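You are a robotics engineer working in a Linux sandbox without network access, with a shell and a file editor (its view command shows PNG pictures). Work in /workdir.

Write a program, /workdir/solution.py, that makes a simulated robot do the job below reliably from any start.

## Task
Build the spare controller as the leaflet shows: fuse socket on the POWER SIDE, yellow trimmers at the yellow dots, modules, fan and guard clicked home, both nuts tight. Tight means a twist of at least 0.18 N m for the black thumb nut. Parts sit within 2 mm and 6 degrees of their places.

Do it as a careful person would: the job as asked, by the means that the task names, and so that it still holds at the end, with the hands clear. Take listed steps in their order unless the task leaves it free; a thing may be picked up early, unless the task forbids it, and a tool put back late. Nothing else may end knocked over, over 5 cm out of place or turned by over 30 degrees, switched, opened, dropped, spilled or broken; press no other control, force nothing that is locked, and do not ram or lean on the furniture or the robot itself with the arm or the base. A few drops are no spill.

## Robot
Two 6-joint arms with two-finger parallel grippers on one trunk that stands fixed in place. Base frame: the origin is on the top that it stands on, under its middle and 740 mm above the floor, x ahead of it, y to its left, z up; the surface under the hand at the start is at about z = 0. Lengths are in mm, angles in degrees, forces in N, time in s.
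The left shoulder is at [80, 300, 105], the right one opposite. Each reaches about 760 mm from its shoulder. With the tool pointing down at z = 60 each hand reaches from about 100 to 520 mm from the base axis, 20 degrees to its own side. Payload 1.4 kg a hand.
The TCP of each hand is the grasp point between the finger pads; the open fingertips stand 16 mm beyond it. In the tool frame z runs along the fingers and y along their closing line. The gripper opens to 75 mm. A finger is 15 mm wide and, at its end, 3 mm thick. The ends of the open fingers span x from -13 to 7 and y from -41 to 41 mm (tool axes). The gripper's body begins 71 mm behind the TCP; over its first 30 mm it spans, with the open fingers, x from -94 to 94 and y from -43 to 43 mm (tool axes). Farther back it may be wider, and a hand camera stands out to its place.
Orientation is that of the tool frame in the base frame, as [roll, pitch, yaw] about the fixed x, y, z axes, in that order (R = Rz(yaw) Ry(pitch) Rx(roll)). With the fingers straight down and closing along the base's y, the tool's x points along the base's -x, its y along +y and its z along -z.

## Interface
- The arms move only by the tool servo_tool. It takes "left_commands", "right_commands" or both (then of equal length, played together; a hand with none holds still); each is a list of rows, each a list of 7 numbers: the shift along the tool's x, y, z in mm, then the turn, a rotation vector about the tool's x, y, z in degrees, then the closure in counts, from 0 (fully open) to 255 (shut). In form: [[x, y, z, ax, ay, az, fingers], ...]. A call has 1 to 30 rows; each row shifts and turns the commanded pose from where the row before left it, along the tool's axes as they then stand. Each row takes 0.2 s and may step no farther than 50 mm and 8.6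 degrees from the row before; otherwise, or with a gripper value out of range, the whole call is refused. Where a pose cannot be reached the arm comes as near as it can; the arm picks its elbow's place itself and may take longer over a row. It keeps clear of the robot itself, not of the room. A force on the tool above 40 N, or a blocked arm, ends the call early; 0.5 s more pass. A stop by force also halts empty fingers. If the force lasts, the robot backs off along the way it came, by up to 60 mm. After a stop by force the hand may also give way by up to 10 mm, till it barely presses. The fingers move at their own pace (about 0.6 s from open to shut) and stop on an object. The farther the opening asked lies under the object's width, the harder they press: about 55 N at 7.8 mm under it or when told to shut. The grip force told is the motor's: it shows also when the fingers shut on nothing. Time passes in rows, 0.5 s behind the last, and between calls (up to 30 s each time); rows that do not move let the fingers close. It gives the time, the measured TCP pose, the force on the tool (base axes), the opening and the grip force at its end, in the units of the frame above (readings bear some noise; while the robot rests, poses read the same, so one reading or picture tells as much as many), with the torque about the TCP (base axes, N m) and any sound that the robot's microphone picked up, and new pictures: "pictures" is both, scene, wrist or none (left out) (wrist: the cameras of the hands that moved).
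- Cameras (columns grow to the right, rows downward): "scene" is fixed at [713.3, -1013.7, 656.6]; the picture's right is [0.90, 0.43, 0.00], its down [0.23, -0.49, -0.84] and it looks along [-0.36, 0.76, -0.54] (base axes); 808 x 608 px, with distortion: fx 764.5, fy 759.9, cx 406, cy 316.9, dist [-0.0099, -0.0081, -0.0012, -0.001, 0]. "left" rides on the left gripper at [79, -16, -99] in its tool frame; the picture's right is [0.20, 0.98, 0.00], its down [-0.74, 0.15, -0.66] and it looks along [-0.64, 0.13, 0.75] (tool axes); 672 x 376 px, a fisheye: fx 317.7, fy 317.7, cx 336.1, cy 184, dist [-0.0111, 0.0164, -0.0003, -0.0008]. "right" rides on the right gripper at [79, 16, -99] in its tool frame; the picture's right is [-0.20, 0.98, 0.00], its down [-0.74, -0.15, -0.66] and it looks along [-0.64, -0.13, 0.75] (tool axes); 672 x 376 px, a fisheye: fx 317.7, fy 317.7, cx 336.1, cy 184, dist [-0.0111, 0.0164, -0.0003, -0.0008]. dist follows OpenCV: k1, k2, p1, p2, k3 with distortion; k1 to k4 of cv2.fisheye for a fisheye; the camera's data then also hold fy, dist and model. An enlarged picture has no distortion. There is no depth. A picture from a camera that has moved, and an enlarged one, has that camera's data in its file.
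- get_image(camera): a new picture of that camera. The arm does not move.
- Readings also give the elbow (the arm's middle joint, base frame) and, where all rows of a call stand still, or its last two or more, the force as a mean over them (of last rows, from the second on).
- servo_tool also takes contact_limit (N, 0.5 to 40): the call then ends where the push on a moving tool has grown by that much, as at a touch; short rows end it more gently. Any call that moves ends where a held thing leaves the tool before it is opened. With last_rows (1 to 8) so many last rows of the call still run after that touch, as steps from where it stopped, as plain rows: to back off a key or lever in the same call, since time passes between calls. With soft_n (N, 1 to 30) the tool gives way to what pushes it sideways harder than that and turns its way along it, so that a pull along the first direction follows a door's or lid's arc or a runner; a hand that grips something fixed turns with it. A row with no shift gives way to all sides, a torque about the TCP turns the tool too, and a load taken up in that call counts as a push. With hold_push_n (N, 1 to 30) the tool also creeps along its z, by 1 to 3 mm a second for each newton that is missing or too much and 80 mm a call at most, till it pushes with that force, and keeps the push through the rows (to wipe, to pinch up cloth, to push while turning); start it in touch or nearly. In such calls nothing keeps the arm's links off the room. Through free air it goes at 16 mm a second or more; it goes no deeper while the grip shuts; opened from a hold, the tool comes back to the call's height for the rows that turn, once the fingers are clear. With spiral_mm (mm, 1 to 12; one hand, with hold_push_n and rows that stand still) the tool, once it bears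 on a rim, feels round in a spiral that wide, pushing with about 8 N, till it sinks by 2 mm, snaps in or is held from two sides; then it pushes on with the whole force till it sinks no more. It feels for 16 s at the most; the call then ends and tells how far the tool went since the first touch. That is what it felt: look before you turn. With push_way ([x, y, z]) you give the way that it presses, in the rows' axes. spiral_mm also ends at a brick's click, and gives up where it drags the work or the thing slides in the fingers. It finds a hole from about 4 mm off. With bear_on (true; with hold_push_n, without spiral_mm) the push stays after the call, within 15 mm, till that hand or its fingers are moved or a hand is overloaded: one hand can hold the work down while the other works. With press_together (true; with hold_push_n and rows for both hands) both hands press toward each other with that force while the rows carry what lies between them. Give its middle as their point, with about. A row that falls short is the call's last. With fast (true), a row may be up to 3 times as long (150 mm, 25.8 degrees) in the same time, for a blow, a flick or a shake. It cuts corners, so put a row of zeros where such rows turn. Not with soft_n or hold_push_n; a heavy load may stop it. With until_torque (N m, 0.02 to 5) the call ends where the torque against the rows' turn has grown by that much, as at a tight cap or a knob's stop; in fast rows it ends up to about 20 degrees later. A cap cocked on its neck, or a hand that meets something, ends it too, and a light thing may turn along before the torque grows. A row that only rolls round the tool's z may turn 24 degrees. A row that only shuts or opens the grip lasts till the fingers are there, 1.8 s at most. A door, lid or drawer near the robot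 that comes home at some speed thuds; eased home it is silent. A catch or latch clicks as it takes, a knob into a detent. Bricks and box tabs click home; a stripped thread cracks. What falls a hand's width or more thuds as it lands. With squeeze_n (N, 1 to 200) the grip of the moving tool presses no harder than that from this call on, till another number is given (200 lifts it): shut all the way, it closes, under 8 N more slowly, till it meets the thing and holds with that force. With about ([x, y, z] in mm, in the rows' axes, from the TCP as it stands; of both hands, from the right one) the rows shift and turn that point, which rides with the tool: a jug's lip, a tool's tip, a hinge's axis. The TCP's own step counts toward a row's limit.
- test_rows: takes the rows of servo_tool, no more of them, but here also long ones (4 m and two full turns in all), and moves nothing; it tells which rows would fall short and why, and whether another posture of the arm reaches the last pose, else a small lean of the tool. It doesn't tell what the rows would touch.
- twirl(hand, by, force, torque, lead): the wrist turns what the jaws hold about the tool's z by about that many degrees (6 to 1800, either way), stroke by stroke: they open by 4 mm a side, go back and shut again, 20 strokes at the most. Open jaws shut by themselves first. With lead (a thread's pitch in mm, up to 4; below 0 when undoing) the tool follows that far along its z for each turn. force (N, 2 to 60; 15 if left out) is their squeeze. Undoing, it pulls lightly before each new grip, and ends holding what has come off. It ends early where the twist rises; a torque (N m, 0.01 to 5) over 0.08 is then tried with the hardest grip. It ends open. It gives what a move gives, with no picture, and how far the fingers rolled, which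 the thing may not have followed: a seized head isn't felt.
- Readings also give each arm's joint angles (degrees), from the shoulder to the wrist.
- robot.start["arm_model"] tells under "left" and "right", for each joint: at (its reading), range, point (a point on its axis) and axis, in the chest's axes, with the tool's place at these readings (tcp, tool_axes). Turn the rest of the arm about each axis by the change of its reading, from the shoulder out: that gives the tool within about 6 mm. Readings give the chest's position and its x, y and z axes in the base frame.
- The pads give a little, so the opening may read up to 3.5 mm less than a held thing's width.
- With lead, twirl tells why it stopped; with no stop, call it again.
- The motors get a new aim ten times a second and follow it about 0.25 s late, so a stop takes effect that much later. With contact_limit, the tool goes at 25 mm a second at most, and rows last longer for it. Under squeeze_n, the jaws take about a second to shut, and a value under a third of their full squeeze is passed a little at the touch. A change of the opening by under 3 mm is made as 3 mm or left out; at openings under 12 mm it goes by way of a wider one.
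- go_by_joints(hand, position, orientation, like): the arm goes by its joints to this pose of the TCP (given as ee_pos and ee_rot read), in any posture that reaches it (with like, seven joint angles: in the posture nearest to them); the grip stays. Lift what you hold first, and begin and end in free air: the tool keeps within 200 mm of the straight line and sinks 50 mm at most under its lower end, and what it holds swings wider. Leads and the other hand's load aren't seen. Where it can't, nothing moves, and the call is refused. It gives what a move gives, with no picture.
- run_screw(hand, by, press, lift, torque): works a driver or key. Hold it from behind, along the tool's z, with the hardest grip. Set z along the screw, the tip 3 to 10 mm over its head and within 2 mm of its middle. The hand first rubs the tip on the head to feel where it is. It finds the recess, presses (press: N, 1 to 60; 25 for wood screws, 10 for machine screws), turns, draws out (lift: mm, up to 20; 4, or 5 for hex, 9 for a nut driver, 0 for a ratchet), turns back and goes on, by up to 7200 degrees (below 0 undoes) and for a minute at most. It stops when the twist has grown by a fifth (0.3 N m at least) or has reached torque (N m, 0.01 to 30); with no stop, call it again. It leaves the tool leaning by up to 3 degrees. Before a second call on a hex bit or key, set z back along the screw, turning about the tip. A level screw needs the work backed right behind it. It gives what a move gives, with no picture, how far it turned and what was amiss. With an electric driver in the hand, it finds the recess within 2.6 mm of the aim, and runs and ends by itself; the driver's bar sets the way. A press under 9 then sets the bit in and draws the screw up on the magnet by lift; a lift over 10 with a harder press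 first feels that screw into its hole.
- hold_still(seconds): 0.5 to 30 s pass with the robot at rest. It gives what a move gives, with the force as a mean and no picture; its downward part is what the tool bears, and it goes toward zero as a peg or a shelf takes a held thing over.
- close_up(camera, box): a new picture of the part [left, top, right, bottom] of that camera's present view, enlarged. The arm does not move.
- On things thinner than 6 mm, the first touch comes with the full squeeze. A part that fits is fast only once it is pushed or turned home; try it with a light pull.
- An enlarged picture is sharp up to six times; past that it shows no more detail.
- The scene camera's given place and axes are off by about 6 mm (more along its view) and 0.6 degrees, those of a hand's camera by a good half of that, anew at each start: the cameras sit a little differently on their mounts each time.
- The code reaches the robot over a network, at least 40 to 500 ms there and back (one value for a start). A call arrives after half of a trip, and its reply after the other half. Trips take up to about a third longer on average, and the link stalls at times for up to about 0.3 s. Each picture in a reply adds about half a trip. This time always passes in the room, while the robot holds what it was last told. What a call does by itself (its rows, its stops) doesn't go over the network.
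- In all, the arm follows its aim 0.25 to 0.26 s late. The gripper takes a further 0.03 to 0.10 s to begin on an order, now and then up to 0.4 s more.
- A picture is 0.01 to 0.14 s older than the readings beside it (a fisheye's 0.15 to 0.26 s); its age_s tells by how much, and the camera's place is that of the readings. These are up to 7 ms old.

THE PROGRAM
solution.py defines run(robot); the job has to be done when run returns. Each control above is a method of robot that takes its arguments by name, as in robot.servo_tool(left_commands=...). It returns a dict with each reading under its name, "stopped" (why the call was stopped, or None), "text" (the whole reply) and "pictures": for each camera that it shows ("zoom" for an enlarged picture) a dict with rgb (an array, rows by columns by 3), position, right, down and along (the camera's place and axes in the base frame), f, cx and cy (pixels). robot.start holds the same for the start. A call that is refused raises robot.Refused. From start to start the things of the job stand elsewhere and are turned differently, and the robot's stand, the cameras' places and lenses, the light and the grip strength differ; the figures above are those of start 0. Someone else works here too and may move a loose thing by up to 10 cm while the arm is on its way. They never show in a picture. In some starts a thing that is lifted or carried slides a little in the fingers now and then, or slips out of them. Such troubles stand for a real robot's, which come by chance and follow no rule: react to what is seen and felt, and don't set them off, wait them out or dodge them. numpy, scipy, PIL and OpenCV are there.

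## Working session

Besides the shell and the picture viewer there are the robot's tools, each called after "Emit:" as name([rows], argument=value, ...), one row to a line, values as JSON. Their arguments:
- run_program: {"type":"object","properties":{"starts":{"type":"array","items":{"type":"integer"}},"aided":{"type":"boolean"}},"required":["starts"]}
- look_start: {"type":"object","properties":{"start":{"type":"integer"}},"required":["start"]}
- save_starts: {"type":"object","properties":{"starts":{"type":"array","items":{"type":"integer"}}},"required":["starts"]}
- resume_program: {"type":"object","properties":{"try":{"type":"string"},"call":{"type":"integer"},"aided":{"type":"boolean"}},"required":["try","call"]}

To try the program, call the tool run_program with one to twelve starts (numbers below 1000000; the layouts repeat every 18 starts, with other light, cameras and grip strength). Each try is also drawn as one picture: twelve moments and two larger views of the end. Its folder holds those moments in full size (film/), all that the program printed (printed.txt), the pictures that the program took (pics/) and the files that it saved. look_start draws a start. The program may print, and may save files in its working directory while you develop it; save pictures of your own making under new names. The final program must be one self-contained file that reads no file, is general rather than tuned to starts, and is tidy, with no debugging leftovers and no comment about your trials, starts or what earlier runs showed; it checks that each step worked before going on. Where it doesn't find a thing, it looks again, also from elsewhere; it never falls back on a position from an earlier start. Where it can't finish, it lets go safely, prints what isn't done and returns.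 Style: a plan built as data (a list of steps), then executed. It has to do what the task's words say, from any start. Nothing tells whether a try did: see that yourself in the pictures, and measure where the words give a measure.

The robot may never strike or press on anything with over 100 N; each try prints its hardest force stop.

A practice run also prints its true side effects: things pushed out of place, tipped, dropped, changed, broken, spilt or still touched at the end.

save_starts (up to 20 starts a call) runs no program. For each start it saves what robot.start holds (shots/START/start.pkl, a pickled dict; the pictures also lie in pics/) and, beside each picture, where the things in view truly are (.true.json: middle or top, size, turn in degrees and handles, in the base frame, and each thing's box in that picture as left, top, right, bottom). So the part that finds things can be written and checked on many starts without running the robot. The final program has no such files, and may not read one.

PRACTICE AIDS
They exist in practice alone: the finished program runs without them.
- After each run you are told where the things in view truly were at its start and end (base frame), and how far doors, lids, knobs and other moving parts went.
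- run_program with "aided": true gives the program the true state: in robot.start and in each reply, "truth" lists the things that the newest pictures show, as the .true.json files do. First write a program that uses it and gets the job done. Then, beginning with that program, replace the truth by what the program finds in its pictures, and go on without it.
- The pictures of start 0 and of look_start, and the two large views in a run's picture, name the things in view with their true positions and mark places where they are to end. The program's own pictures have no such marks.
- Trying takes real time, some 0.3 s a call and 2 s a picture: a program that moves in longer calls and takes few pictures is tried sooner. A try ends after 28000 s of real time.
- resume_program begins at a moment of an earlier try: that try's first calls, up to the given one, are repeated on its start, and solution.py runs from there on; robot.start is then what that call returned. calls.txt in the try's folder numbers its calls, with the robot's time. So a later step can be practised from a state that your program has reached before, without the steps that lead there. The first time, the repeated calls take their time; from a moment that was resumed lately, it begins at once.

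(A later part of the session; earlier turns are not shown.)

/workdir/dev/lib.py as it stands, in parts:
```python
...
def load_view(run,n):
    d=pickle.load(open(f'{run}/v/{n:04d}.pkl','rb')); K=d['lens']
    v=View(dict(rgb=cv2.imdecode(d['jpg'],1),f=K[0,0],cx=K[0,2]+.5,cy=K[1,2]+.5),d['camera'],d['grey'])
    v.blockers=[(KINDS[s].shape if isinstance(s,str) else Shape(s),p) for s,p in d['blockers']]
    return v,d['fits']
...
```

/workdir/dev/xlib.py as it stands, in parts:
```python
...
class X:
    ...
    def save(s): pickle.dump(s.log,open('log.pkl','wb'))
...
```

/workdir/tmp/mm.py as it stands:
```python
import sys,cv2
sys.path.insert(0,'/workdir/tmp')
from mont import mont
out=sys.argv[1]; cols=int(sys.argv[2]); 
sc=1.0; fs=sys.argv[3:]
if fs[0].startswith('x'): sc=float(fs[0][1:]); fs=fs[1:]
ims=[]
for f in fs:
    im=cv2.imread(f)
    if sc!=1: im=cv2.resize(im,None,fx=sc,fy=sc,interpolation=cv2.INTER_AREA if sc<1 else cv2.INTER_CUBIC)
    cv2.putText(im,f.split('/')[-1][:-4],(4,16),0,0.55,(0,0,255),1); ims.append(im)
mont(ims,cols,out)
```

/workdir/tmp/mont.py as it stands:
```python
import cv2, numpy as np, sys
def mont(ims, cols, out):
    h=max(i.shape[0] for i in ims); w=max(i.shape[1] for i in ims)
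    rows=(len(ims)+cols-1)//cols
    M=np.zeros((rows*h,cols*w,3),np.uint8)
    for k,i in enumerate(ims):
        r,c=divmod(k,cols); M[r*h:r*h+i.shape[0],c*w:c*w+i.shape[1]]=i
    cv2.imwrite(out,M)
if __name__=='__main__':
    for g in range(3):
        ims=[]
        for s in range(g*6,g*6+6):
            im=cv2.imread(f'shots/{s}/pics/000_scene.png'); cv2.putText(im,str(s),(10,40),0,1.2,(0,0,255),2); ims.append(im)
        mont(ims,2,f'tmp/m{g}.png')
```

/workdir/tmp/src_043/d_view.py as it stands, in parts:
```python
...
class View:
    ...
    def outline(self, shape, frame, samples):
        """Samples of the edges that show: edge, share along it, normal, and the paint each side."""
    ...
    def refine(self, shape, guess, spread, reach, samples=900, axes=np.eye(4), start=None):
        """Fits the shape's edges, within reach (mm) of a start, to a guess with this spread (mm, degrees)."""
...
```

```bash
cd /workdir/runs; for p in "043_start34 851" "043_start39 513" "043_start39 780" "043_start41 559" "043_start45 338" "043_start45 439" "043_start45 735"; do set -- $p; echo == $p; awk -v n=$2 '$1>=n-12 && $1<=n+8' $1/log.txt | grep -v -E ' lag |spot |  >|survey' | cut -c1-170; done; cat ../dev/lib.py | sed -n 1,60p
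```

```text
== 043_start34 851
839 route guard right  [ 904.     7.8   56.    41.9  686.8 -303.3    4.9]
842 sight guard 0.81x0.98/1.00 [ 0.78 -0.79  2.36 -0.13 -0.22 -0.15]
847 at grip  [-1.1  0.5 -3.9  0.2  0.4  0.  42.4 -0.7]
849 shut  [55.1 56.  -1.  -0.3  0.7 -0.   0.  -0. ]
851 hold guard 0.43x0.99/0.99 [-3.4  0.5  3.7  0.8 -0.   0.9 55.1]
851 TROUBLE guard  the guard has slipped @ persist>fit>fetch>take>pick>sense_hold
854 set down  [ 364.2 -315.5    0.5    1.    41.     1.8    0.     1. ]
857 hold guard 0.67x0.99/0.98 [-3.4  0.1  3.3  0.8 -0.2  0.8 55.1]
858 touch  [ 8.    5.28 -0.7   0.7  -0.46 -1.17 -0.08  0.2   0.7   0.9 ]
== 043_start39 513
505 route driver left  [1805.1    7.9   24.1    4.1  178.6   44.9    8. ]
508 sight driver 0.93x0.87/1.00 [ 0.48  0.57 -0.73 -0.52  0.36 -0.4 ]
510 at grip  [ 0.36  0.01 -0.43 -0.15 -0.25  0.07  3.65  0.01]
511 shut  [24.8 24.1  0.1  0.5 -0.2  0.1 -0.2  0.1]
513 hold driver 0.53x0.65/0.96 [ 1.2  0.5 -1.4 -0.3 -4.8  1.3 24.8]
513 TROUBLE driver 5  the driver has slipped @ persist>fit>fetch>take>pick>sense_hold
516 set down  [259.7  19.5   8.8   0.    4.    2.8   0.   -0.1]
519 hold driver 0.59x0.62/0.58 [-1.1 -0.3 -0.4  0.3 -0.2  0.2 24.8]
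520 touch  [ 8.   -1.48  1.7  -0.17  0.39  0.23  0.03 -0.8  -0.2  -0.3 ]
== 043_start39 780
770 route fuse left  [  1.6   8.    7.    3.  229.2 558.   10.4]
773 sight fuse 0.89x0.87/1.00 [-0.08 -0.44 -0.38 -0.55 -0.37 -0.01]
777 at grip  [-0.2   0.47 -0.31 -0.09  0.24  0.2   2.65 -0.05]
778 shut  [6.1  7.   0.42 0.95 0.51 0.08 0.02 0.2 ]
780 hold fuse 0.00x0.00/0.00 [-0.   0.  -0.   0.   0.   0.   6.1]
780 TROUBLE fuse  the fuse has slipped @ persist>fit>fetch>take>pick>sense_hold
783 set down  [234.5 575.3   0.    0.    2.9   1.1   0.    1. ]
786 hold fuse 0.90x0.71/0.53 [ 0.08 -0.03 -1.06  1.26  1.76  0.55  6.1 ]
787 touch  [ 8.    0.02 -0.35  1.39 -0.08 -0.72 -0.3   0.1  -1.3   0.3 ]
== 043_start41 559
549 route radio right  [  2.5   8.   18.   48.  148.2 -66.1   8. ]
552 sight radio 0.74x0.47/1.00 [-1.42  2.27  0.02 -0.33  0.05  0.56]
556 at grip  [ 0.2 -0.  -0.8  0.1 -0.2  0.  47.8 -0.7]
557 shut  [16.8  18.    0.37 -0.02 -0.85  0.1  -0.29 -0.04]
559 hold radio 0.78x0.31/0.60 [-0.11  0.15  0.1  -0.09 -2.62 -0.67 16.8 ]
559 TROUBLE radio  the radio has slipped @ persist>fit>fetch>take>pick>sense_hold
562 set down  [107.5  28.5   0.1  -1.   41.    1.3   0.    1. ]
565 hold radio 0.89x0.81/0.67 [-1.27  0.39  1.03  0.23 -0.75 -0.19 16.8 ]
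566 touch  [ 8.   -1.17  0.47  2.44  0.41  0.56 -0.67 -0.2  -0.1   2.6 ]
== 043_start45 338
327 route driver right  [3005.8    8.8   24.1   48.1  701.2 -261.4    8. ]
330 sight driver 0.85x0.88/1.00 [ 1.45 -1.31  0.87 -0.39 -0.31  0.06]
335 at grip  [ 0.5 -0.4 -0.8 -0.  -0.  -0.1 48.4 -0.7]
336 shut  [25.5 24.1  0.3 -0.3 -0.4 -0.  -0.1 -0.1]
338 hold driver 0.30x0.45/1.00 [-2.1  0.  -0.3 -0.2  2.3  1.  25.5]
338 TROUBLE driver 5  the driver has slipped @ persist>fit>fetch>take>pick>sense_hold
341 set down  [ 462.2 -520.3    9.     1.    47.     2.9    0.    -0.1]
344 hold driver 0.37x0.38/1.00 [ 0.9  0.2 -1.1 -0.7  2.3  3.3 25.5]
345 touch  [ 8.    1.    0.33  0.45  0.09 -0.81  0.07  0.2  -1.5   0.2 ]
== 043_start45 439
427 other radio 0.72x0.45/1.00 0.72x0.46/1.00 [ 1.31 -0.61  0.99  0.4   0.44  0.47]
427 sight radio 0.72x0.46/1.00 [ 1.28 -0.59  0.96  0.52  0.66  0.45]
432 at grip  [ 1.  -0.3  0.5  0.2 -0.4  0.3 47.  -0.7]
434 shut  [23.4 18.  -0.6  0.6 -1.  -0.   0.3 -0.1]
437 shut again  [17.1  18.    2.09 -0.27 -0.82  0.08  0.17 -0.3 ]
439 hold radio 0.78x0.23/0.58 [ 1.53 -0.09 -2.35 -0.77 -2.67 -0.8  17.1 ]
439 TROUBLE radio  the radio has slipped @ persist>fit>fetch>take>pick>sense_hold
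442 set down  [ 271.2 -222.7    0.     0.    41.8    1.2    0.     1. ]
445 hold radio 0.78x0.87/0.61 [-1.03  0.3  -0.17  0.08 -0.24 -0.16 17.1 ]
446 touch  [ 8.    2.09 -0.56 -1.81 -0.59 -1.03  0.45 -0.9  -0.6   4.4 ]
== 043_start45 735
724 route guard right  [   2.4    8.    56.    38.8  645.7 -320.6    4.9]
727 sight guard 0.81x0.84/1.00 [ 4.4   0.92  1.98 -0.18 -0.53 -0.07]
732 at grip  [ 0.4 -0.6  0.6  0.  -0.3  0.1 38.9 -0.6]
733 shut  [54.9 56.   0.6 -0.6  2.7 -0.1 -0.3  0.1]
735 hold guard 0.44x0.99/0.98 [ 2.6 -0.3 -0.1 -0.   0.2 -0.1 54.9]
735 TROUBLE guard  the guard has slipped @ persist>fit>fetch>take>pick>sense_hold
738 set down  [ 384.  -337.6    0.5    1.    37.8    2.5    2.     1. ]
741 hold guard 0.55x0.99/0.98 [ 1.9 -0.3  0.4  0.1  0.2 -0.  54.9]
742 touch  [ 8.    5.07 -1.14  0.23 -0.21 -1.21  0.01  0.6  -0.3   0.9 ]
"""loads the source pieces into one namespace"""
import glob,os,re,time
T0=time.time()
def source(upto='z'):
    return ''.join(open(f).read() for f in sorted(glob.glob('/workdir/src/*.py')) if os.path.basename(f)[0]<=upto)
COUNT=[0]; LAST=[0]; LOG=[]
def DEV(tag,view=None,fits=(),data=None,quiet=False):
    if quiet is None: LAST[0]=data; return
    if tag=='set down': data=np.r_[data,LAST[0]]
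    txt=tag+' '+' '.join(f'{f.edges:.2f}x{f.paints:.2f}/{f.shown:.2f}' for s,f in fits if f.spread is not None or len(fits)==1)
    n=COUNT[0]
    if view is not None and not quiet and os.path.basename(os.getcwd())!='workdir':
        os.makedirs('v',exist_ok=True)
        cv2.imwrite(f'v/{n:04d}_{tag.replace(" ","_")}.jpg',draw(view,[(s,f.pose,c) for (s,f),c in zip(fits,[(0,255,255),(0,0,255)]+[(0,255,255)]*20)],1,f'{n} '+txt),[1,88])
        pickle.dump(dict(n=n,tag=tag,lens=view.lens,camera=view.camera,grey=view.grey,fits=[(NAMEOF.get(id(s)),f.pose) for s,f in fits],blockers=[(NAMEOF.get(id(s),s.solids),p) for s,p in view.blockers if s is not BACKDROP and s is not STAND and s not in ARM_LINKS],jpg=cv2.imencode('.jpg',np.uint8(view.rgb.clip(0,255)),[1,96])[1]),open(f'v/{n:04d}.pkl','wb'))
    line=f'{n} {txt} '+(f'[wall {time.time()-T0:.0f} cpu {time.process_time():.0f}] ' if tag.startswith('CHECKP') else '')+('' if data is None else data if isinstance(data,str) else np.array2string(np.asarray(data,float),precision=1 if np.abs(data).max()>20 else 2,separator=' '))
    if os.path.basename(os.getcwd())!='workdir': open('log.txt','a').write(line+'\n')
    elif not quiet: print(line)
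exec(compile(source(os.environ.get('UPTO','z')),'solution_src','exec'))
import pickle,sys,time,json
np.set_printoptions(precision=2,suppress=True,linewidth=200)
def draw(v,items,sc=1.0,txt=''):
    im=cv2.resize(np.uint8(v.rgb[...,::-1].clip(0,255)),None,fx=sc,fy=sc,interpolation=cv2.INTER_AREA if sc<1 else cv2.INTER_CUBIC)
    for shape,T,col in items:
        e,s,a,p,_=v.outline(shape,T,2500)
        if len(e)==0: continue
        px=(v.project(carry(T,shape.edge_points(e,s,carry(inv(T),v.eye))))+.5)*sc-.5
        for u,w in np.round(px).astype(int):
            if 0<=w<im.shape[0] and 0<=u<im.shape[1]: im[w,u]=col
    for k,t in enumerate(txt.split('\n')): cv2.putText(im,t,(3,13+14*k),0,.45,(255,255,255),1)
    return im
def mont(ims, cols, out='/workdir/tmp/a.png'):
    h=max(i.shape[0] for i in ims); w=max(i.shape[1] for i in ims)
    M=np.zeros(((len(ims)+cols-1)//cols*h,cols*w,3),np.uint8)
    for k,i in enumerate(ims):
        r,c=divmod(k,cols); M[r*h:r*h+i.shape[0],c*w:c*w+i.shape[1]]=i
    cv2.imwrite(out,M)
def readT(r,h):
    T=pose(r[h+'_ee_pos']); T[:3,:3]=Rotation.from_euler('xyz',r[h+'_ee_rot'],degrees=True).as_matrix(); return T
def whites(start):
    d=pickle.load(open(f'/workdir/shots/{start}/start.pkl','rb'))
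    return {c:grey_tone(p['rgb']) for c,p in d['pictures'].items()}
def truth(start):
    seen={}
    for c in ['scene','left','right']:
        for t in json.load(open(f'/workdir/shots/{start%18}/pics/000_{c}.true.json'))['things']: seen[(t['name'],tuple(t['centre']))]=t
    return list(seen.values())

NAMEOF={id(k.shape):n for n,k in KINDS.items()}
def load_view(run,n):
    d=pickle.load(open(f'{run}/v/{n:04d}.pkl','rb')); K=d['lens']
    v=View(dict(rgb=cv2.imdecode(d['jpg'],1),f=K[0,0],cx=K[0,2]+.5,cy=K[1,2]+.5),d['camera'],d['grey'])
    v.blockers=[(KINDS[s].shape if isinstance(s,str) else Shape(s),p) for s,p in d['blockers']]
    return v,d['fits']
class Counted:
    """counts the calls, and logs what was heard"""
    def __init__(s,robot): s.robot=robot; s.start=robot.start; s.Refused=robot.Refused
    def __getattr__(s,name):
        f=getattr(s.robot,name)
        def call(**k):
```

```bash
cd /workdir/runs; python ../tmp/mm.py ../tmp/a.png 4 043_start34/v/0851_hold*.jpg 043_start45/v/0735_hold*.jpg 043_start39/v/0513_hold*.jpg 043_start39/v/0780_hold*.jpg 043_start41/v/0559_hold*.jpg 043_start45/v/0338_hold*.jpg 043_start45/v/0439_hold*.jpg 043_start33/v/0332_sight*.jpg; python -c "
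from PIL import Image; im=Image.open('/workdir/tmp/a.png'); print(im.size); s=1500/im.size[0]; im.resize((1500,int(im.size[1]*s))).save('/workdir/tmp/a.png')"
```

```text
(2688, 1344)
```

```bash
cd /workdir; cat src/d_view.py
```

```text
# ---------------------------------------------------------------- pictures

def tones(rgb):
    """Log brightness, redness and blueness."""
    logs = np.log(np.asarray(rgb, np.float32) + 10)
    return np.stack([logs.mean(-1), logs[..., 0] - logs[..., 1], logs[..., 2] - logs[..., 1]], -1)


def grey_tone(rgb):
    """The tone of a grey as bright as the bench, which is the one large brown thing in view."""
    tone = tones(rgb[::4, ::4]).reshape(-1, 3)
    brown = (abs(tone[:, 1] - 0.23) < 0.13) & (abs(tone[:, 2] + 0.3) < 0.15)
    return np.median(tone[brown], 0) + (0, -0.21, 0.25) if brown.mean() > 0.05 else None


def likeness(tone, paint):
    """From 0 to 1, how well tones go with a paint, or each with its own paint."""
    hue, spread, pale, deep, dark, bright = np.moveaxis(np.float32(list(PAINTS.values()))[paint], -1, 0)
    light, red, blue = np.moveaxis(tone, -1, 0)
    cosine, sine = np.cos(np.radians(hue)), np.sin(np.radians(hue))
    along, across = red * cosine + blue * sine, blue * cosine - red * sine
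    glare = np.clip(1.6 * light - 0.15, 0, 0.55) * (pale > 0.24)       # which pales the vivid paints
    nearest = np.clip(along, pale * (1 - glare), deep)
    miss = (across / (0.035 + np.radians(spread) * abs(nearest))) ** 2 + ((along - nearest) / 0.05) ** 2
    return (1 + (miss + ((light - np.clip(light, dark, bright)) / 0.15) ** 2) / 6) ** -2


def bench_light(rgb, grey):
    """For every eighth pixel: its brightness over the grey's, and whether it has the bench's hue."""
    tone = tones(rgb[::8, ::8]) - grey
    return tone[..., 0], likeness(tone * (0.2, 1, 1), PAINT["bench"]) > 0.8


def exposed(rgb, grey):
    """A camera's grey at the exposure of this picture, as far as the bench in it tells."""
    light, bench = bench_light(rgb, grey)
    return grey + (np.median(light[bench]) if bench.mean() > 0.1 else 0, 0, 0)


def evenly_lit(rgb, grey):
    """A wide picture without the slow changes of the light on the bench."""
    light, bench = np.float32(bench_light(rgb, grey))
    light = cv2.GaussianBlur(bench * light, (0, 0), 9) / (cv2.GaussianBlur(bench, (0, 0), 9) + 0.02)
    return rgb * cv2.resize(np.exp(-light), rgb.shape[1::-1])[..., None]


def camera_pose(picture):
    frame = pose(picture["position"])
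    frame[:3, :3] = Rotation.from_matrix(
        np.c_[picture["right"], picture["down"], picture["along"]]).as_matrix()
    return frame


def lens_matrix(picture, zoom=1.0):
    focal, cx, cy = (picture[name] * zoom for name in ("f", "cx", "cy"))
    return np.array([[focal, 0, cx - 0.5], [0, focal, cy - 0.5], [0, 0, 1]])


def scene_view(robot, zoom=2.5):
    """The scene camera's whole view, pieced together from enlarged tiles."""
    scene = robot.get_image(camera="scene")["pictures"]["scene"]
    size = np.array(scene["rgb"].shape[1::-1])
    tile, whole = (size * 0.36).astype(int), np.zeros((*(size[::-1] * zoom).astype(int), 3), np.uint8)
    for corner in itertools.product(*np.linspace(0, size - tile, 3).astype(int).T):
        part = robot.close_up(camera="scene", box=np.r_[corner, corner + tile].tolist())["pictures"]["zoom"]
        gain = np.median(scene["rgb"][corner[1]:, corner[0]:][:tile[1], :tile[0]]) / np.median(part["rgb"])
        turn = (inv(camera_pose(scene)) @ camera_pose(part))[:3, :3]
        cv2.warpPerspective(cv2.convertScaleAbs(part["rgb"], alpha=gain),
                            lens_matrix(scene, zoom) @ turn @ inv(lens_matrix(part)), whole.shape[1::-1],
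                            whole, cv2.INTER_LINEAR, cv2.BORDER_TRANSPARENT)
    grey = grey_tone(scene["rgb"])
    picture = {name: scene[name] * zoom for name in ("f", "cx", "cy")}
    return View(dict(picture, rgb=evenly_lit(whole, grey)), camera_pose(scene), grey)


def scene_detail(robot, scene, point, radius):
    """An enlarged picture from the scene camera of what lies within a radius of a point."""
    seen, size = carry(inv(camera_pose(scene)), point), np.array(scene["rgb"].shape[1::-1])
    half = int(scene["f"] * radius / seen[2])
    middle = np.clip((scene["cx"], scene["cy"]) + scene["f"] * seen[:2] / seen[2], half, size - half).astype(int)
    part = robot.close_up(camera="scene", box=np.r_[middle - half, middle + half].tolist())["pictures"]["zoom"]
    return View(part, camera_pose(part), exposed(part["rgb"], grey_tone(scene["rgb"])))


def lookup(image, pixels):
    """Interpolated values of an image at an array of pixel places."""
    flat = np.float32(pixels).reshape(len(pixels), -1, 2)
    values = cv2.remap(image, flat, None, cv2.INTER_LINEAR, borderMode=cv2.BORDER_REPLICATE)
    return values.reshape(pixels.shape[:-1] + image.shape[2:])


def paint_over(image, points, value, margin):
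    """Fills the hull of these points, and a margin round it."""
    hull = np.int32(np.round(cv2.convexHull(np.float32(points)) * 16))
    cv2.fillConvexPoly(image, hull, float(value), shift=4)
    if margin >= 0.5:
        cv2.polylines(image, [hull], True, float(value), int(round(2 * margin)), shift=4)


def scatter_of(spread, axes):
    """The matrix that turns unit errors into shifts and turns with this spread along these axes."""
    return np.kron(np.eye(2), axes[:3, :3]) * np.repeat(spread, 6 // len(spread))


def best_step(rates, worth, gaps, merits, strengths, reach, prior, expected):
    """Slides a model's edges onto those found near them, from many starts at once, and keeps the best."""
    worth = worth * 60 / len(worth)
    scatter = np.linalg.cholesky(inv(rates.T @ rates / len(rates) * 30 / reach ** 2 + prior))
    products = (rates[:, :, None] * rates[:, None]).reshape(-1, 36)
    random, step = np.random.default_rng(0), np.zeros(6)
    for starts, width in ((80, 1.0), (40, 0.6)) if reach > 4 else ((1, 0.0),):
        steps = step + width * (random.normal(size=(starts, 6)) @ scatter.T) * np.linspace(0, 1.5, starts)[:, None]
        for tolerance in np.maximum(np.array([0.4, 0.25, 0.16, 0.12, 0.1, 0.1]) * reach * (0.4 + 0.6 * width), 0.75):
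            misses = gaps - (steps @ rates.T)[..., None]
            nearness = 1 / (1 + (misses / tolerance) ** 2)
            choice = (merits * nearness).argmax(2)[..., None]
            gap, miss, near, merit, strength = (
                np.take_along_axis(np.broadcast_to(table, misses.shape), choice, 2)[..., 0]
                for table in (gaps, misses, nearness, merits, strengths))
            trust = worth * strength * near ** 2 / tolerance ** 2
            hessians = (trust @ products).reshape(-1, 6, 6) + prior
            steps = np.linalg.solve(hessians, (trust * gap @ rates + prior @ expected)[..., None])[..., 0]
        best = ((merit * strength) ** 0.5 * near @ worth - ((steps - expected) @ prior * (steps - expected)).sum(1) / 2).argmax()
        step = steps[best]
    return step, hessians[best], miss[best], strength[best]


@dataclass
class Fit:
    """A shape's pose in a view, with the shares of its edges and paints that bear it out."""
    pose: np.ndarray
    edges: float = 0.0
    paints: float = 0.0
    shown: float = 0.0
    spread: np.ndarray = None

    @property
    def score(self):
        return self.edges * self.paints

    @property
    def merit(self):
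        """Its score for a thing that was expected there, whose paints count for less."""
        return self.edges * self.paints ** 0.5

    @property
    def likely(self):
        return self.merit > 0.45


class View:
    """An enlarged picture, free of distortion, and the pose of its camera."""

    def __init__(self, picture, camera, grey):
        self.rgb = np.float32(picture["rgb"])
        self.lens = lens_matrix(picture)
        self.focal, self.centre = self.lens[0, 0], self.lens[:2, 2]
        self.size = np.array(self.rgb.shape[1::-1])
        self.camera, self.grey, self.blurs = camera, np.float32(grey), {}
        self.arms, self.blockers = [], []       # the shapes and poses of the arms, and of all that hides things

    @property
    def eye(self):
        return self.camera[:3, 3]

    def blurred(self, width):
        width = 2 ** (round(2 * np.log2(width)) / 2)
        if width not in self.blurs:
            self.blurs[width] = cv2.GaussianBlur(self.rgb, (0, 0), width)
        return self.blurs[width]

    def tones_at(self, pixels, blur=0.8):
        return tones(lookup(self.blurred(blur), pixels)) - self.grey

    def project(self, points):
        seen = carry(inv(self.camera), points)
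        return self.centre + self.focal * seen[..., :2] / np.maximum(seen[..., 2:], 1)

    def rays(self, pixels):
        rays = np.c_[(pixels - self.centre) / self.focal, np.ones(len(pixels))]
        return rays / norm(rays, axis=1)[:, None] @ self.camera[:3, :3].T

    def on_level(self, pixels, height):
        rays = self.rays(np.atleast_2d(pixels))
        return self.eye + rays * ((height - self.eye[2]) / np.minimum(rays[:, 2:], -1e-3))

    def scale(self, point):
        """Pixels to a millimetre at a point."""
        return self.focal / max(carry(inv(self.camera), point)[2], 1)

    def inside(self, pixels, margin=0):
        return ((pixels >= margin) & (pixels <= self.size - 1 - margin)).all(-1)

    def cast(self, shape, frame, pixels):
        return shape.cast(carry(inv(frame), self.eye), self.rays(pixels) @ frame[:3, :3])

    def hidden(self, pixels, depth):
        """Where a known thing stands nearer than these depths."""
        covered = np.zeros(len(pixels), bool)
        for shape, frame in self.blockers:
            covered |= self.cast(shape, frame, pixels)[0] < depth
        return covered

    def outline(self, shape, frame, samples):
        """Samples of the edges that show: edge, share along it, normal, and the paint each side."""
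        eye = carry(inv(frame), self.eye)
        normals = shape.normals[shape.sides]
        facing = (normals * (eye - shape.edges[:, :1])).sum(2) > 0
        sharp = (normals[:, 0] * normals[:, 1]).sum(1) < 0.6
        ends = self.project(carry(frame, shape.edges.reshape(-1, 3))).reshape(-1, 2, 2)
        lengths = norm(ends[:, 1] - ends[:, 0], axis=1)
        lengths *= (facing[:, 0] != facing[:, 1]) | (facing.all(1) & sharp)
        lengths = np.where(lengths > 1.5, np.minimum(lengths, self.size.max()), 0)
        marks = np.arange(0.5, samples) * lengths.sum() / samples
        edge = np.minimum(np.searchsorted(lengths.cumsum(), marks), len(lengths) - 1)
        share = 1 - (lengths.cumsum()[edge] - marks) / (lengths[edge] + 1e-9)
        share = np.clip(share, 0.06, 0.94)
        points = shape.edges[edge, 0] + share[:, None] * np.diff(shape.edges[edge], axis=1)[:, 0]
        pixels, depth = self.project(carry(frame, points)), norm(points - eye, axis=1)
        along = (ends[edge, 1] - ends[edge, 0]) / (lengths[edge, None] + 1e-9)
        across = along[:, ::-1] * (1, -1)
        depths, faces = zip(*(self.cast(shape, frame, pixels + side * across) for side in (-0.3, 0.3)))
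        slack = 0.25 + 2.5 / self.scale(carry(frame, shape.middle))
        shows = abs(np.minimum(*depths) - depth) < slack
        beside = [self.cast(shape, frame, pixels + side * across) for side in (-2.0, 2.0)]
        paints = np.array([np.where(face < 0, ANY, shape.paints[face]) for _, face in beside]).T
        bend = (shape.normals[faces[0]] * shape.normals[faces[1]]).sum(1)
        step = abs(np.minimum(depths[0], 1e5) - np.minimum(depths[1], 1e5))
        shows &= (paints[:, 0] != paints[:, 1]) | (bend < 0.6) | (step > 2 * slack)
        clear = shows & self.inside(pixels, 3)
        for side in (-3.0, 3.0):
            clear[clear] = ~self.hidden((pixels + side * across)[clear], depth[clear])
        return edge[clear], share[clear], across[clear], paints[clear], clear.sum() / max(shows.sum(), 1)

    def find_edges(self, pixels, across, paints, reach):
        """Along each normal: how far off the likeliest edges lie, their merits and their strengths."""
        stride = max(1.0, round(reach / 14))
        steps = np.arange(-np.ceil(reach / stride) - 3, np.ceil(reach / stride) + 4) * stride
        lines = pixels[:, None] + steps[:, None] * across[:, None]
        along = 1.5 * stride * across[:, None, ::-1] * (1, -1)
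        image = self.blurred(0.7 * stride)
        colours = sum(lookup(image, lines + side * along) for side in (-1, 0, 1)) / 3
        slope = norm(colours[:, 2:] - colours[:, :-2], axis=2) / (colours[:, 1:-1].mean(2) + 40)
        strength = slope[:, 2:-2]
        peak = (strength >= slope[:, 1:-3]) & (strength > slope[:, 3:-1]) & (strength > 0.03)
        tone = tones(colours) - self.grey
        merit = peak * strength / (strength + 0.12)
        differ = paints[:, :1] != paints[:, 1:]
        for side, (own, far) in enumerate(((tone[:, 1:-5], tone[:, 5:-1]), (tone[:, 5:-1], tone[:, 1:-5]))):
            paint = paints[:, side, None]
            good, other = likeness(own, paint), likeness(far, paint)
            merit *= np.where(differ & (paint != ANY), (0.2 + 0.8 * good) * (1 - 0.7 * other), 1)
        rows = np.arange(len(pixels))[:, None]
        best = np.argsort(-merit * np.exp(-0.5 * (steps[3:-3] / reach) ** 2), 1)[:, :4]
        before, at, after = (slope[rows, best + k] for k in (1, 2, 3))
        fine = np.clip(0.5 * (before - after) / np.minimum(before - 2 * at + after, -1e-6), -0.5, 0.5)
        return steps[3 + best] + fine * stride, merit[rows, best], (merit[rows, best] > 0) * at / (at + 0.12)

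    def refine(self, shape, guess, spread, reach, samples=900, axes=np.eye(4), start=None):
        """Fits the shape's edges, within reach (mm) of a start, to a guess with this spread (mm, degrees)."""
        pivot, prior = pose(shape.middle), inv(scatter_of(spread, axes) @ scatter_of(spread, axes).T)
        frame, scale = guess if start is None else start, self.scale(carry(guess, shape.middle))
        reach = float(np.clip(reach * scale, 3, 48))
        for reach in [reach] + [r for r in (28, 14, 7) if r < reach] + [3]:
            edge, share, across, paints, shown = self.outline(shape, frame, samples if reach < 4 else min(samples, 350))
            if len(edge) < 15:
                return Fit(guess)
            points = carry(frame, shape.edge_points(edge, share, carry(inv(frame), self.eye)))
            pixels = self.project(points)
            levers = np.c_[across * self.focal, ((self.centre - pixels) * across).sum(1)] @ self.camera[:3, :3].T
            levers /= carry(inv(self.camera), points)[:, 2:]
            rates = np.c_[levers, np.radians(np.cross(points - carry(frame, shape.middle), levers))]
            worth = np.where(paints[:, 0] != paints[:, 1], 1.0, 0.3)
            step, hessian, miss, strength = best_step(
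                rates, worth, *self.find_edges(pixels, across, paints, reach), reach,
                prior, offset(frame @ pivot, guess @ pivot))
            frame = nudged(frame @ pivot, step) @ inv(pivot)
        beyond = pixels + max(3, 1.2 * scale) * across * np.where(paints[:, :1] == ANY, -1, 1)
        spill = likeness(self.tones_at(beyond), paints.min(1)) * ((paints == ANY).sum(1) == 1)
        edges = (abs(miss) < max(1.2, 0.25 * scale)) * np.minimum(strength / 0.45, 1) * (1 - 0.8 * spill)
        return Fit(frame, np.average(edges, weights=worth), self.agreement(shape, frame), shown, inv(hessian))

    def hunt(self, shape, guess, spread, starts=(), axes=np.eye(4)):
        """Refines from many starts, as edges that run side by side lead a single fit astray."""
        pivot, scatter, random = pose(shape.middle), scatter_of(spread, axes), np.random.default_rng(0)

        def attempt(start):
            fit = self.refine(shape, guess, spread, 1.6, 300, axes, start)
            stray = np.linalg.solve(scatter, offset(guess @ pivot, fit.pose @ pivot))
            return fit.merit - 0.004 * stray @ stray, fit

        best = max(map(attempt, [guess, *starts]), key=lambda each: each[0])
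        for width in np.linspace(1.2, 0.4, 36):
            if best[1].edges < (0.92 if width > 0.9 else 0.85):
                start = nudged(best[1].pose @ pivot, scatter @ random.normal(size=6) * width) @ inv(pivot)
                best = max(best, attempt(start), key=lambda each: each[0])
        return self.refine(shape, guess, spread, 0.5, axes=axes, start=best[1].pose)

    def agreement(self, shape, frame):
        """How well the shape's paints show where this pose puts them."""
        corners = self.project(carry(frame, shape.corners))
        low, high = np.clip([corners.min(0), corners.max(0)], 0, self.size - 1)
        pixels = np.stack(np.meshgrid(*np.linspace(low, high, 44).T), -1).reshape(-1, 2)
        depth, face = self.cast(shape, frame, pixels)
        shows = (face >= 0) & (shape.paints[face] != ANY)
        shows[shows] = ~self.hidden(pixels[shows], depth[shows])
        if shows.sum() < 10:
            return 0.0
        paints = shape.paints[face[shows]]
        good = np.minimum(1.5 * likeness(self.tones_at(pixels[shows]), paints), 1)
        return np.average(good, weights=np.bincount(paints)[paints] ** -0.5)

    def search(self, shape, guesses, reach, cells=26):
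        """Slides the shape's painted image over the picture; gives the shifted guesses, best first."""
        middle = carry(guesses[0], shape.middle)
        cell = 2 * shape.radius * self.scale(middle) / cells
        half, slide = cells // 2 + 3, int(np.ceil(reach * self.scale(middle) / cell))
        steps = np.arange(-half - slide, half + slide + 1) * cell
        field_ = self.project(middle) + np.stack(np.meshgrid(steps, steps), -1)
        tone = self.tones_at(field_, max(0.5, 0.25 * cell))
        flat = field_.reshape(-1, 2)
        known = self.inside(flat) & ~self.hidden(flat, norm(middle - self.eye) - shape.radius / 3)
        known = known.reshape(tone.shape[:2])
        paints = np.setdiff1d(shape.paints, ANY)
        maps = {paint: np.float32(known * (np.minimum(1.5 * likeness(tone, paint), 1) - 0.4))
                for paint in paints}
        own = np.max([maps[paint] for paint in paints], 0)
        window = field_[slide:len(steps) - slide, slide:len(steps) - slide] - self.project(middle)
        results = []
        for guess in guesses:
            anchor = carry(guess, shape.middle)
            face = self.cast(shape, guess, window.reshape(-1, 2) + self.project(anchor))[1]
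            drawn = np.where(face < 0, -1, shape.paints[face]).reshape(window.shape[:2])
            halo = np.float32(cv2.dilate(np.uint8(drawn >= 0), np.ones((5, 5))) & (drawn < 0))
            score = -0.4 * cv2.matchTemplate(own, halo / max(halo.sum(), 1), cv2.TM_CCORR)
            areas = {paint: (drawn == paint).sum() for paint in paints}
            total = sum(area ** 0.5 for area in areas.values())
            for paint, area in areas.items():
                if area:
                    mask = np.float32((drawn == paint) / area ** 0.5 / total)
                    score += cv2.matchTemplate(maps[paint], mask, cv2.TM_CCORR)
            row, column = np.unravel_index(score.argmax(), score.shape)
            spot = self.on_level(field_[row + half, column + half], anchor[2])[0]
            results.append((score[row, column], moved(guess, spot - anchor)))
        return sorted(results, key=lambda result: -result[0])

    def locate(self, kind, guesses, reach, spread, keep=8, apart=20):
        """The best fit of a part that lies within reach of one of these guesses."""
        starts, best, most = [], None, 0.0
        for score, start in self.search(kind.shape, guesses, reach):
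            if score > 0.1 and len(starts) < keep and all(kind.apart(start, other) > apart for other in starts):
                starts.append(start)
                fit = self.refine(kind.shape, start, spread, 1.5 + kind.shape.radius / 10, 300)
                if fit.score + score > most:
                    best, most = fit.pose, fit.score + score
        return self.refine(kind.shape, best, spread, 1 + kind.shape.radius / 30) if starts else Fit(guesses[0])

    def covered(self, paints=None, margin=3.0):
        """The pixels that known things take up, or those of their solids that have these paints."""
        mask = np.zeros(self.rgb.shape[:2], np.uint8)
        for shape, frame in self.blockers:
            for solid in shape.solids:
                corners = carry(frame, np.r_[solid.foot, solid.top])
                depth = carry(inv(self.camera), corners)[:, 2] - 40
                if (paints is None or solid.paint in paints) and depth.max() > 0:
                    cuts = [a + (b - a) * s / (s - t) for a, s in zip(corners[depth > 0], depth[depth > 0])
                            for b, t in zip(corners[depth < 0], depth[depth < 0])]
                    pixels = self.project(np.array([*corners[depth > 0], *cuts]))
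                    paint_over(mask, pixels, 1, min(margin * self.focal / (depth.max() + 40), 40))
        return mask > 0

    @cached_property
    def tone(self):
        return tones(self.blurred(0.8)) - self.grey

    @cached_property
    def bench(self):
        return likeness(self.tone, PAINT["bench"])

    def seeds(self, kind):
        """The pixels at the middle of such patches of the kind's paint as no known thing explains."""
        alike = "other", kind.key, {"green": "board", "white": "metal"}.get(kind.key)
        mask = likeness(self.tone, PAINT[kind.key]) > np.maximum(self.bench, 0.5)
        mask = np.uint8(mask & ~self.covered(alike))
        mask = cv2.morphologyEx(mask, cv2.MORPH_CLOSE, np.ones((7, 7)))
        _, _, boxes, middles = cv2.connectedComponentsWithStats(mask)
        sizes = [area / (self.scale(point) * kind.shape.radius) ** 2
                 for area, point in zip(boxes[:, 4], self.on_level(middles, 0))]
        return [middles[i] for i in np.argsort(sizes)[::-1] if i and 0.025 < sizes[i] < 6]
```

View /workdir/tmp/a.png

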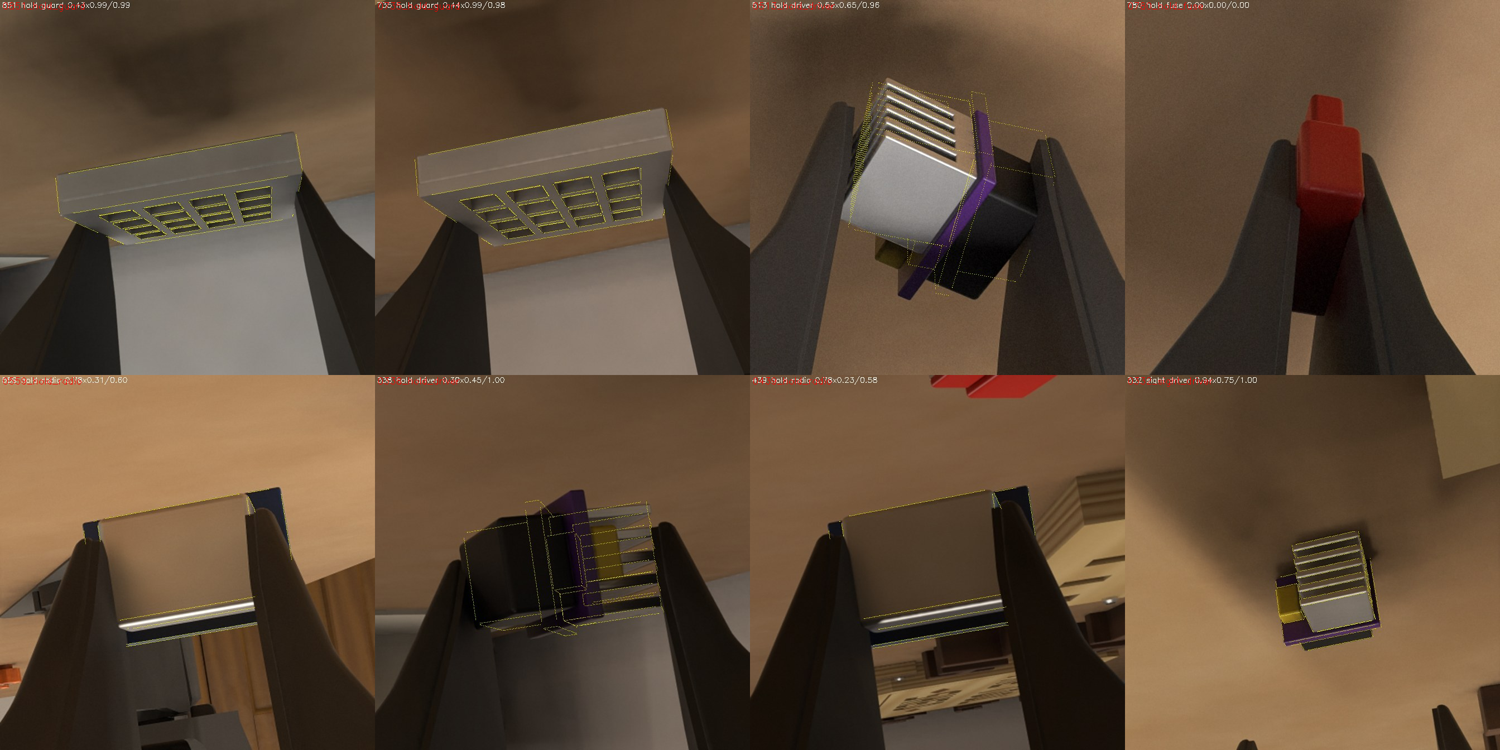

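```bash
cd /workdir; cat tmp/rr.py; python tmp/rr.py 043_start39 143 149; python tmp/rr.py 043_start39 711 724; grep -n -i 'out of reach' runs/043_start39/replies.txt | cut -c1-400 | head; cat tmp/st2.py
```

```text
import sys,re
run,a,b=sys.argv[1],int(sys.argv[2]),int(sys.argv[3])
for blk in open(f'/workdir/runs/{run}/replies.txt').read().split('--- ')[1:]:
    n=int(blk.split()[0])
    if a<=n<=b and 'close_up' not in blk[:30]:
        head=blk.split('\n')[0]; h='left' if 'left' in head else 'right'
        g=lambda k:(re.search(h+'_'+k+r': (.*)',blk) or [0,''])[1].replace(' ','')
        x=[l for l in blk.split('\n')[1:] if not re.match(r'(time_s|(left|right)_[a-z_ ]+:|chest|(left|right) joints allow|stops so far)',l) and l.strip()]
        print(n,head.split()[1][:5],re.sub(r".*commands': |'|push_way.*",'',head)[:22] if 'servo' in head else '',g('ee_pos'),g('joint angles'),g('ft_force'),g('gripper_width'),' '.join(x)[:90])
143 go_by  [174.6,316.4,72.1] [-27.8,5.5,0.0,125.9,80.1,79.8,12.4] [0.2,0.5,-1.0] 54.1 
144 servo 6} [175.0,317.7,107.5] [-27.9,-5.3,0.0,122.6,85.4,80.0,12.4] [0.3,0.3,-0.6] 54.1 
145 servo 5} [157.1,303.4,95.0] [1.6,-20.2,0.0,130.3,80.2,98.3,24.4] [0.2,0.8,0.0] 75.1 
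146 go_by  [156.8,303.4,95.2] [1.6,-20.2,0.0,130.3,80.3,98.3,24.3] [0.4,0.5,0.6] 75.1 
148 servo 20} [166.6,321.0,72.4] [7.2,-22.0,0.0,136.1,73.6,92.2,-38.7] [-0.1,0.1,0.2] 43.9 left hand out of reach, approached as far as the arm can: row 20 (row 20: the arm would me
149 servo 1} [166.6,321.0,72.4] [7.2,-22.0,0.0,136.1,73.6,92.2,-38.7] [0.0,0.2,1.6] 43.9 
711 servo 6} [264.1,439.2,80.6] [-28.7,8.4,0.0,106.8,70.0,90.7,-29.8] [0.4,-0.6,-0.5] 29.9 
712 servo 6} [151.2,331.8,83.1] [-5.2,-16.7,0.0,132.3,79.4,106.5,34.6] [-0.5,2.0,0.3] 75.1 
713 go_by  [151.3,331.6,83.1] [-5.2,-16.8,0.0,132.3,79.4,106.5,34.7] [0.4,0.9,0.5] 75.1 
715 servo 30} [167.6,361.6,100.0] [21.8,-21.3,0.0,138.2,80.0,115.0,-42.8] [-0.1,-0.4,0.8] 42.8 left hand out of reach, approached as far as the arm can: row 29 (row 29: the arm would me
716 servo 1} [168.3,361.7,99.6] [21.8,-21.2,0.0,138.2,79.8,115.0,-42.9] [-0.7,0.0,1.2] 42.8 
717 servo 1} [167.9,361.2,99.0] [21.8,-20.6,0.0,138.2,79.9,114.7,-43.0] [-0.2,-0.9,1.1] 51.0 
718 go_by  [168.0,361.2,99.0] [21.8,-20.6,0.0,138.2,79.9,114.7,-43.0] [-0.3,-0.2,0.1] 51.0 
719 servo 5} [163.6,361.6,132.0] [21.9,-34.1,0.0,133.8,85.3,114.3,-43.3] [-0.4,1.1,-1.7] 51.0 
720 servo 10} [150.7,367.2,88.2] [-7.8,-16.8,0.0,132.3,80.8,96.6,-53.1] [-0.1,-0.9,1.7] 75.1 
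721 go_by  [151.0,366.2,88.1] [-7.3,-16.8,0.0,132.4,80.8,96.7,-52.3] [0.0,-1.6,0.0] 75.1 
723 servo 16} [156.6,359.3,90.9] [10.5,-15.1,0.0,134.9,81.1,106.0,-45.2] [0.2,-0.5,1.1] 43.9 left hand out of reach, approached as far as the arm can: row 15 (row 15: the arm would me
724 servo 1} [156.6,359.3,90.9] [10.5,-15.1,0.0,134.9,81.1,106.0,-45.2] [0.1,-0.2,0.4] 43.9 
2225:left hand out of reach, approached as far as the arm can: row 20 (row 20: the arm would meet the robot's body; short by 6.0 mm and 0.0 degrees)
11606:left hand out of reach, approached as far as the arm can: row 29 (row 29: the arm would meet the robot's body; short by 24.0 mm and 0.0 degrees)
11758:left hand out of reach, approached as far as the arm can: row 15 (row 15: the arm would meet the robot's body; short by 16.0 mm and 0.0 degrees)
import sys,re,glob,collections,numpy as np
np.set_printoptions(precision=1,suppress=True,linewidth=200)
D=collections.defaultdict(list)
arr=lambda l:np.array(l[l.index('[')+1:l.index(']')].split(),float)
for pat in sys.argv[1:]:
  for f in sorted(glob.glob(f'/workdir/runs/{pat}*/log.txt')):
    route=None
    for l in open(f):
        m=re.match(r'(\d+) (route|hold|shut|at grip|sight|TROUBLE) ?([a-z ]*)',l)
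        if not m: continue
        if m[2]=='route': route=(m[3].rsplit(' ',3)[0].split()[0],arr(l)); 
        elif m[2]=='TROUBLE': route=None
        elif route and m[2]=='sight': s=arr(l)
        elif route and m[2]=='at grip': g=arr(l)
        elif route and m[2]=='hold':
            h=arr(l); t=np.radians(g[6])*(-1 if g[7]>0 else 1)
            fw=h[2]*np.sin(t)+h[0]*np.cos(t); dn=h[2]*np.cos(t)-h[0]*np.sin(t)
            D[route[0],'tilt' if g[6]>35 else 'vert' if g[6]<15 else 'mid'].append([fw,dn,h[4],s[2]]); route=None
for k,v in sorted(D.items()):
    v=np.array(v); print(k,len(v),'fw,down,pivot,sightz mean',v.mean(0),'sd',v.std(0),'min',v.min(0),'max',v.max(0))
```

```bash
cd /workdir; cat > tmp/g5.py <<'E'
import sys; sys.path.insert(0,'/workdir/dev')
from lib import *
v,f=load_view('runs/043_start39',780)
print(f[0][1], len(v.blockers))
print(v.outline(FUSE,f[0][1],300)[-1])
for s,p in v.blockers: print(len(s.solids), p[:3,3])
v.blockers=[]; print(v.outline(FUSE,f[0][1],300)[-1], v.refine(FUSE,f[0][1],(2,2),2))
E
python tmp/g5.py; python tmp/rr.py 043_start39 777 780
```

```text
[[  0.12  -0.99  -0.   228.99]
 [  0.99   0.12   0.01 556.85]
 [ -0.01  -0.     1.    39.35]
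 [  0.     0.     0.     1.  ]] 2
0.0
13 [228.75 555.81  65.12]
13 [-158.2  -516.93  342.64]
1.0 Fit(pose=array([[  0.11,  -0.99,  -0.01, 228.93],
       [  0.99,   0.11,   0.01, 556.52],
       [ -0.01,  -0.01,   1.  ,  40.87],
       [  0.  ,   0.  ,   0.  ,   1.  ]]), edges=np.float64(0.6615224589781776), paints=np.float64(0.4907385734300272), shown=np.float64(1.0), spread=array([[ 0.  , -0.  ,  0.  ,  0.  , -0.  , -0.  ],
       [-0.  ,  0.04, -0.04, -0.01, -0.01, -0.01],
       [ 0.  , -0.04,  0.06,  0.01,  0.01,  0.01],
       [ 0.  , -0.01,  0.01,  0.08,  0.  ,  0.  ],
       [-0.  , -0.01,  0.01,  0.  ,  0.04,  0.01],
       [-0.  , -0.01,  0.01,  0.  ,  0.01,  0.05]]))
777 servo 5} [204.6,542.3,27.1] [-62.0,18.0,0.0,107.0,58.5,91.2,23.0] [0.0,0.3,0.2] 23.1 
778 servo 1} [204.0,541.8,26.4] [-61.9,18.2,0.0,106.9,58.6,91.3,22.9] [-0.9,-1.0,0.8] 6.1 
779 servo 6} [204.4,541.6,65.8] [-61.9,15.6,0.0,101.0,67.1,91.4,23.1] [0.4,-1.2,-0.1] 6.1 
```

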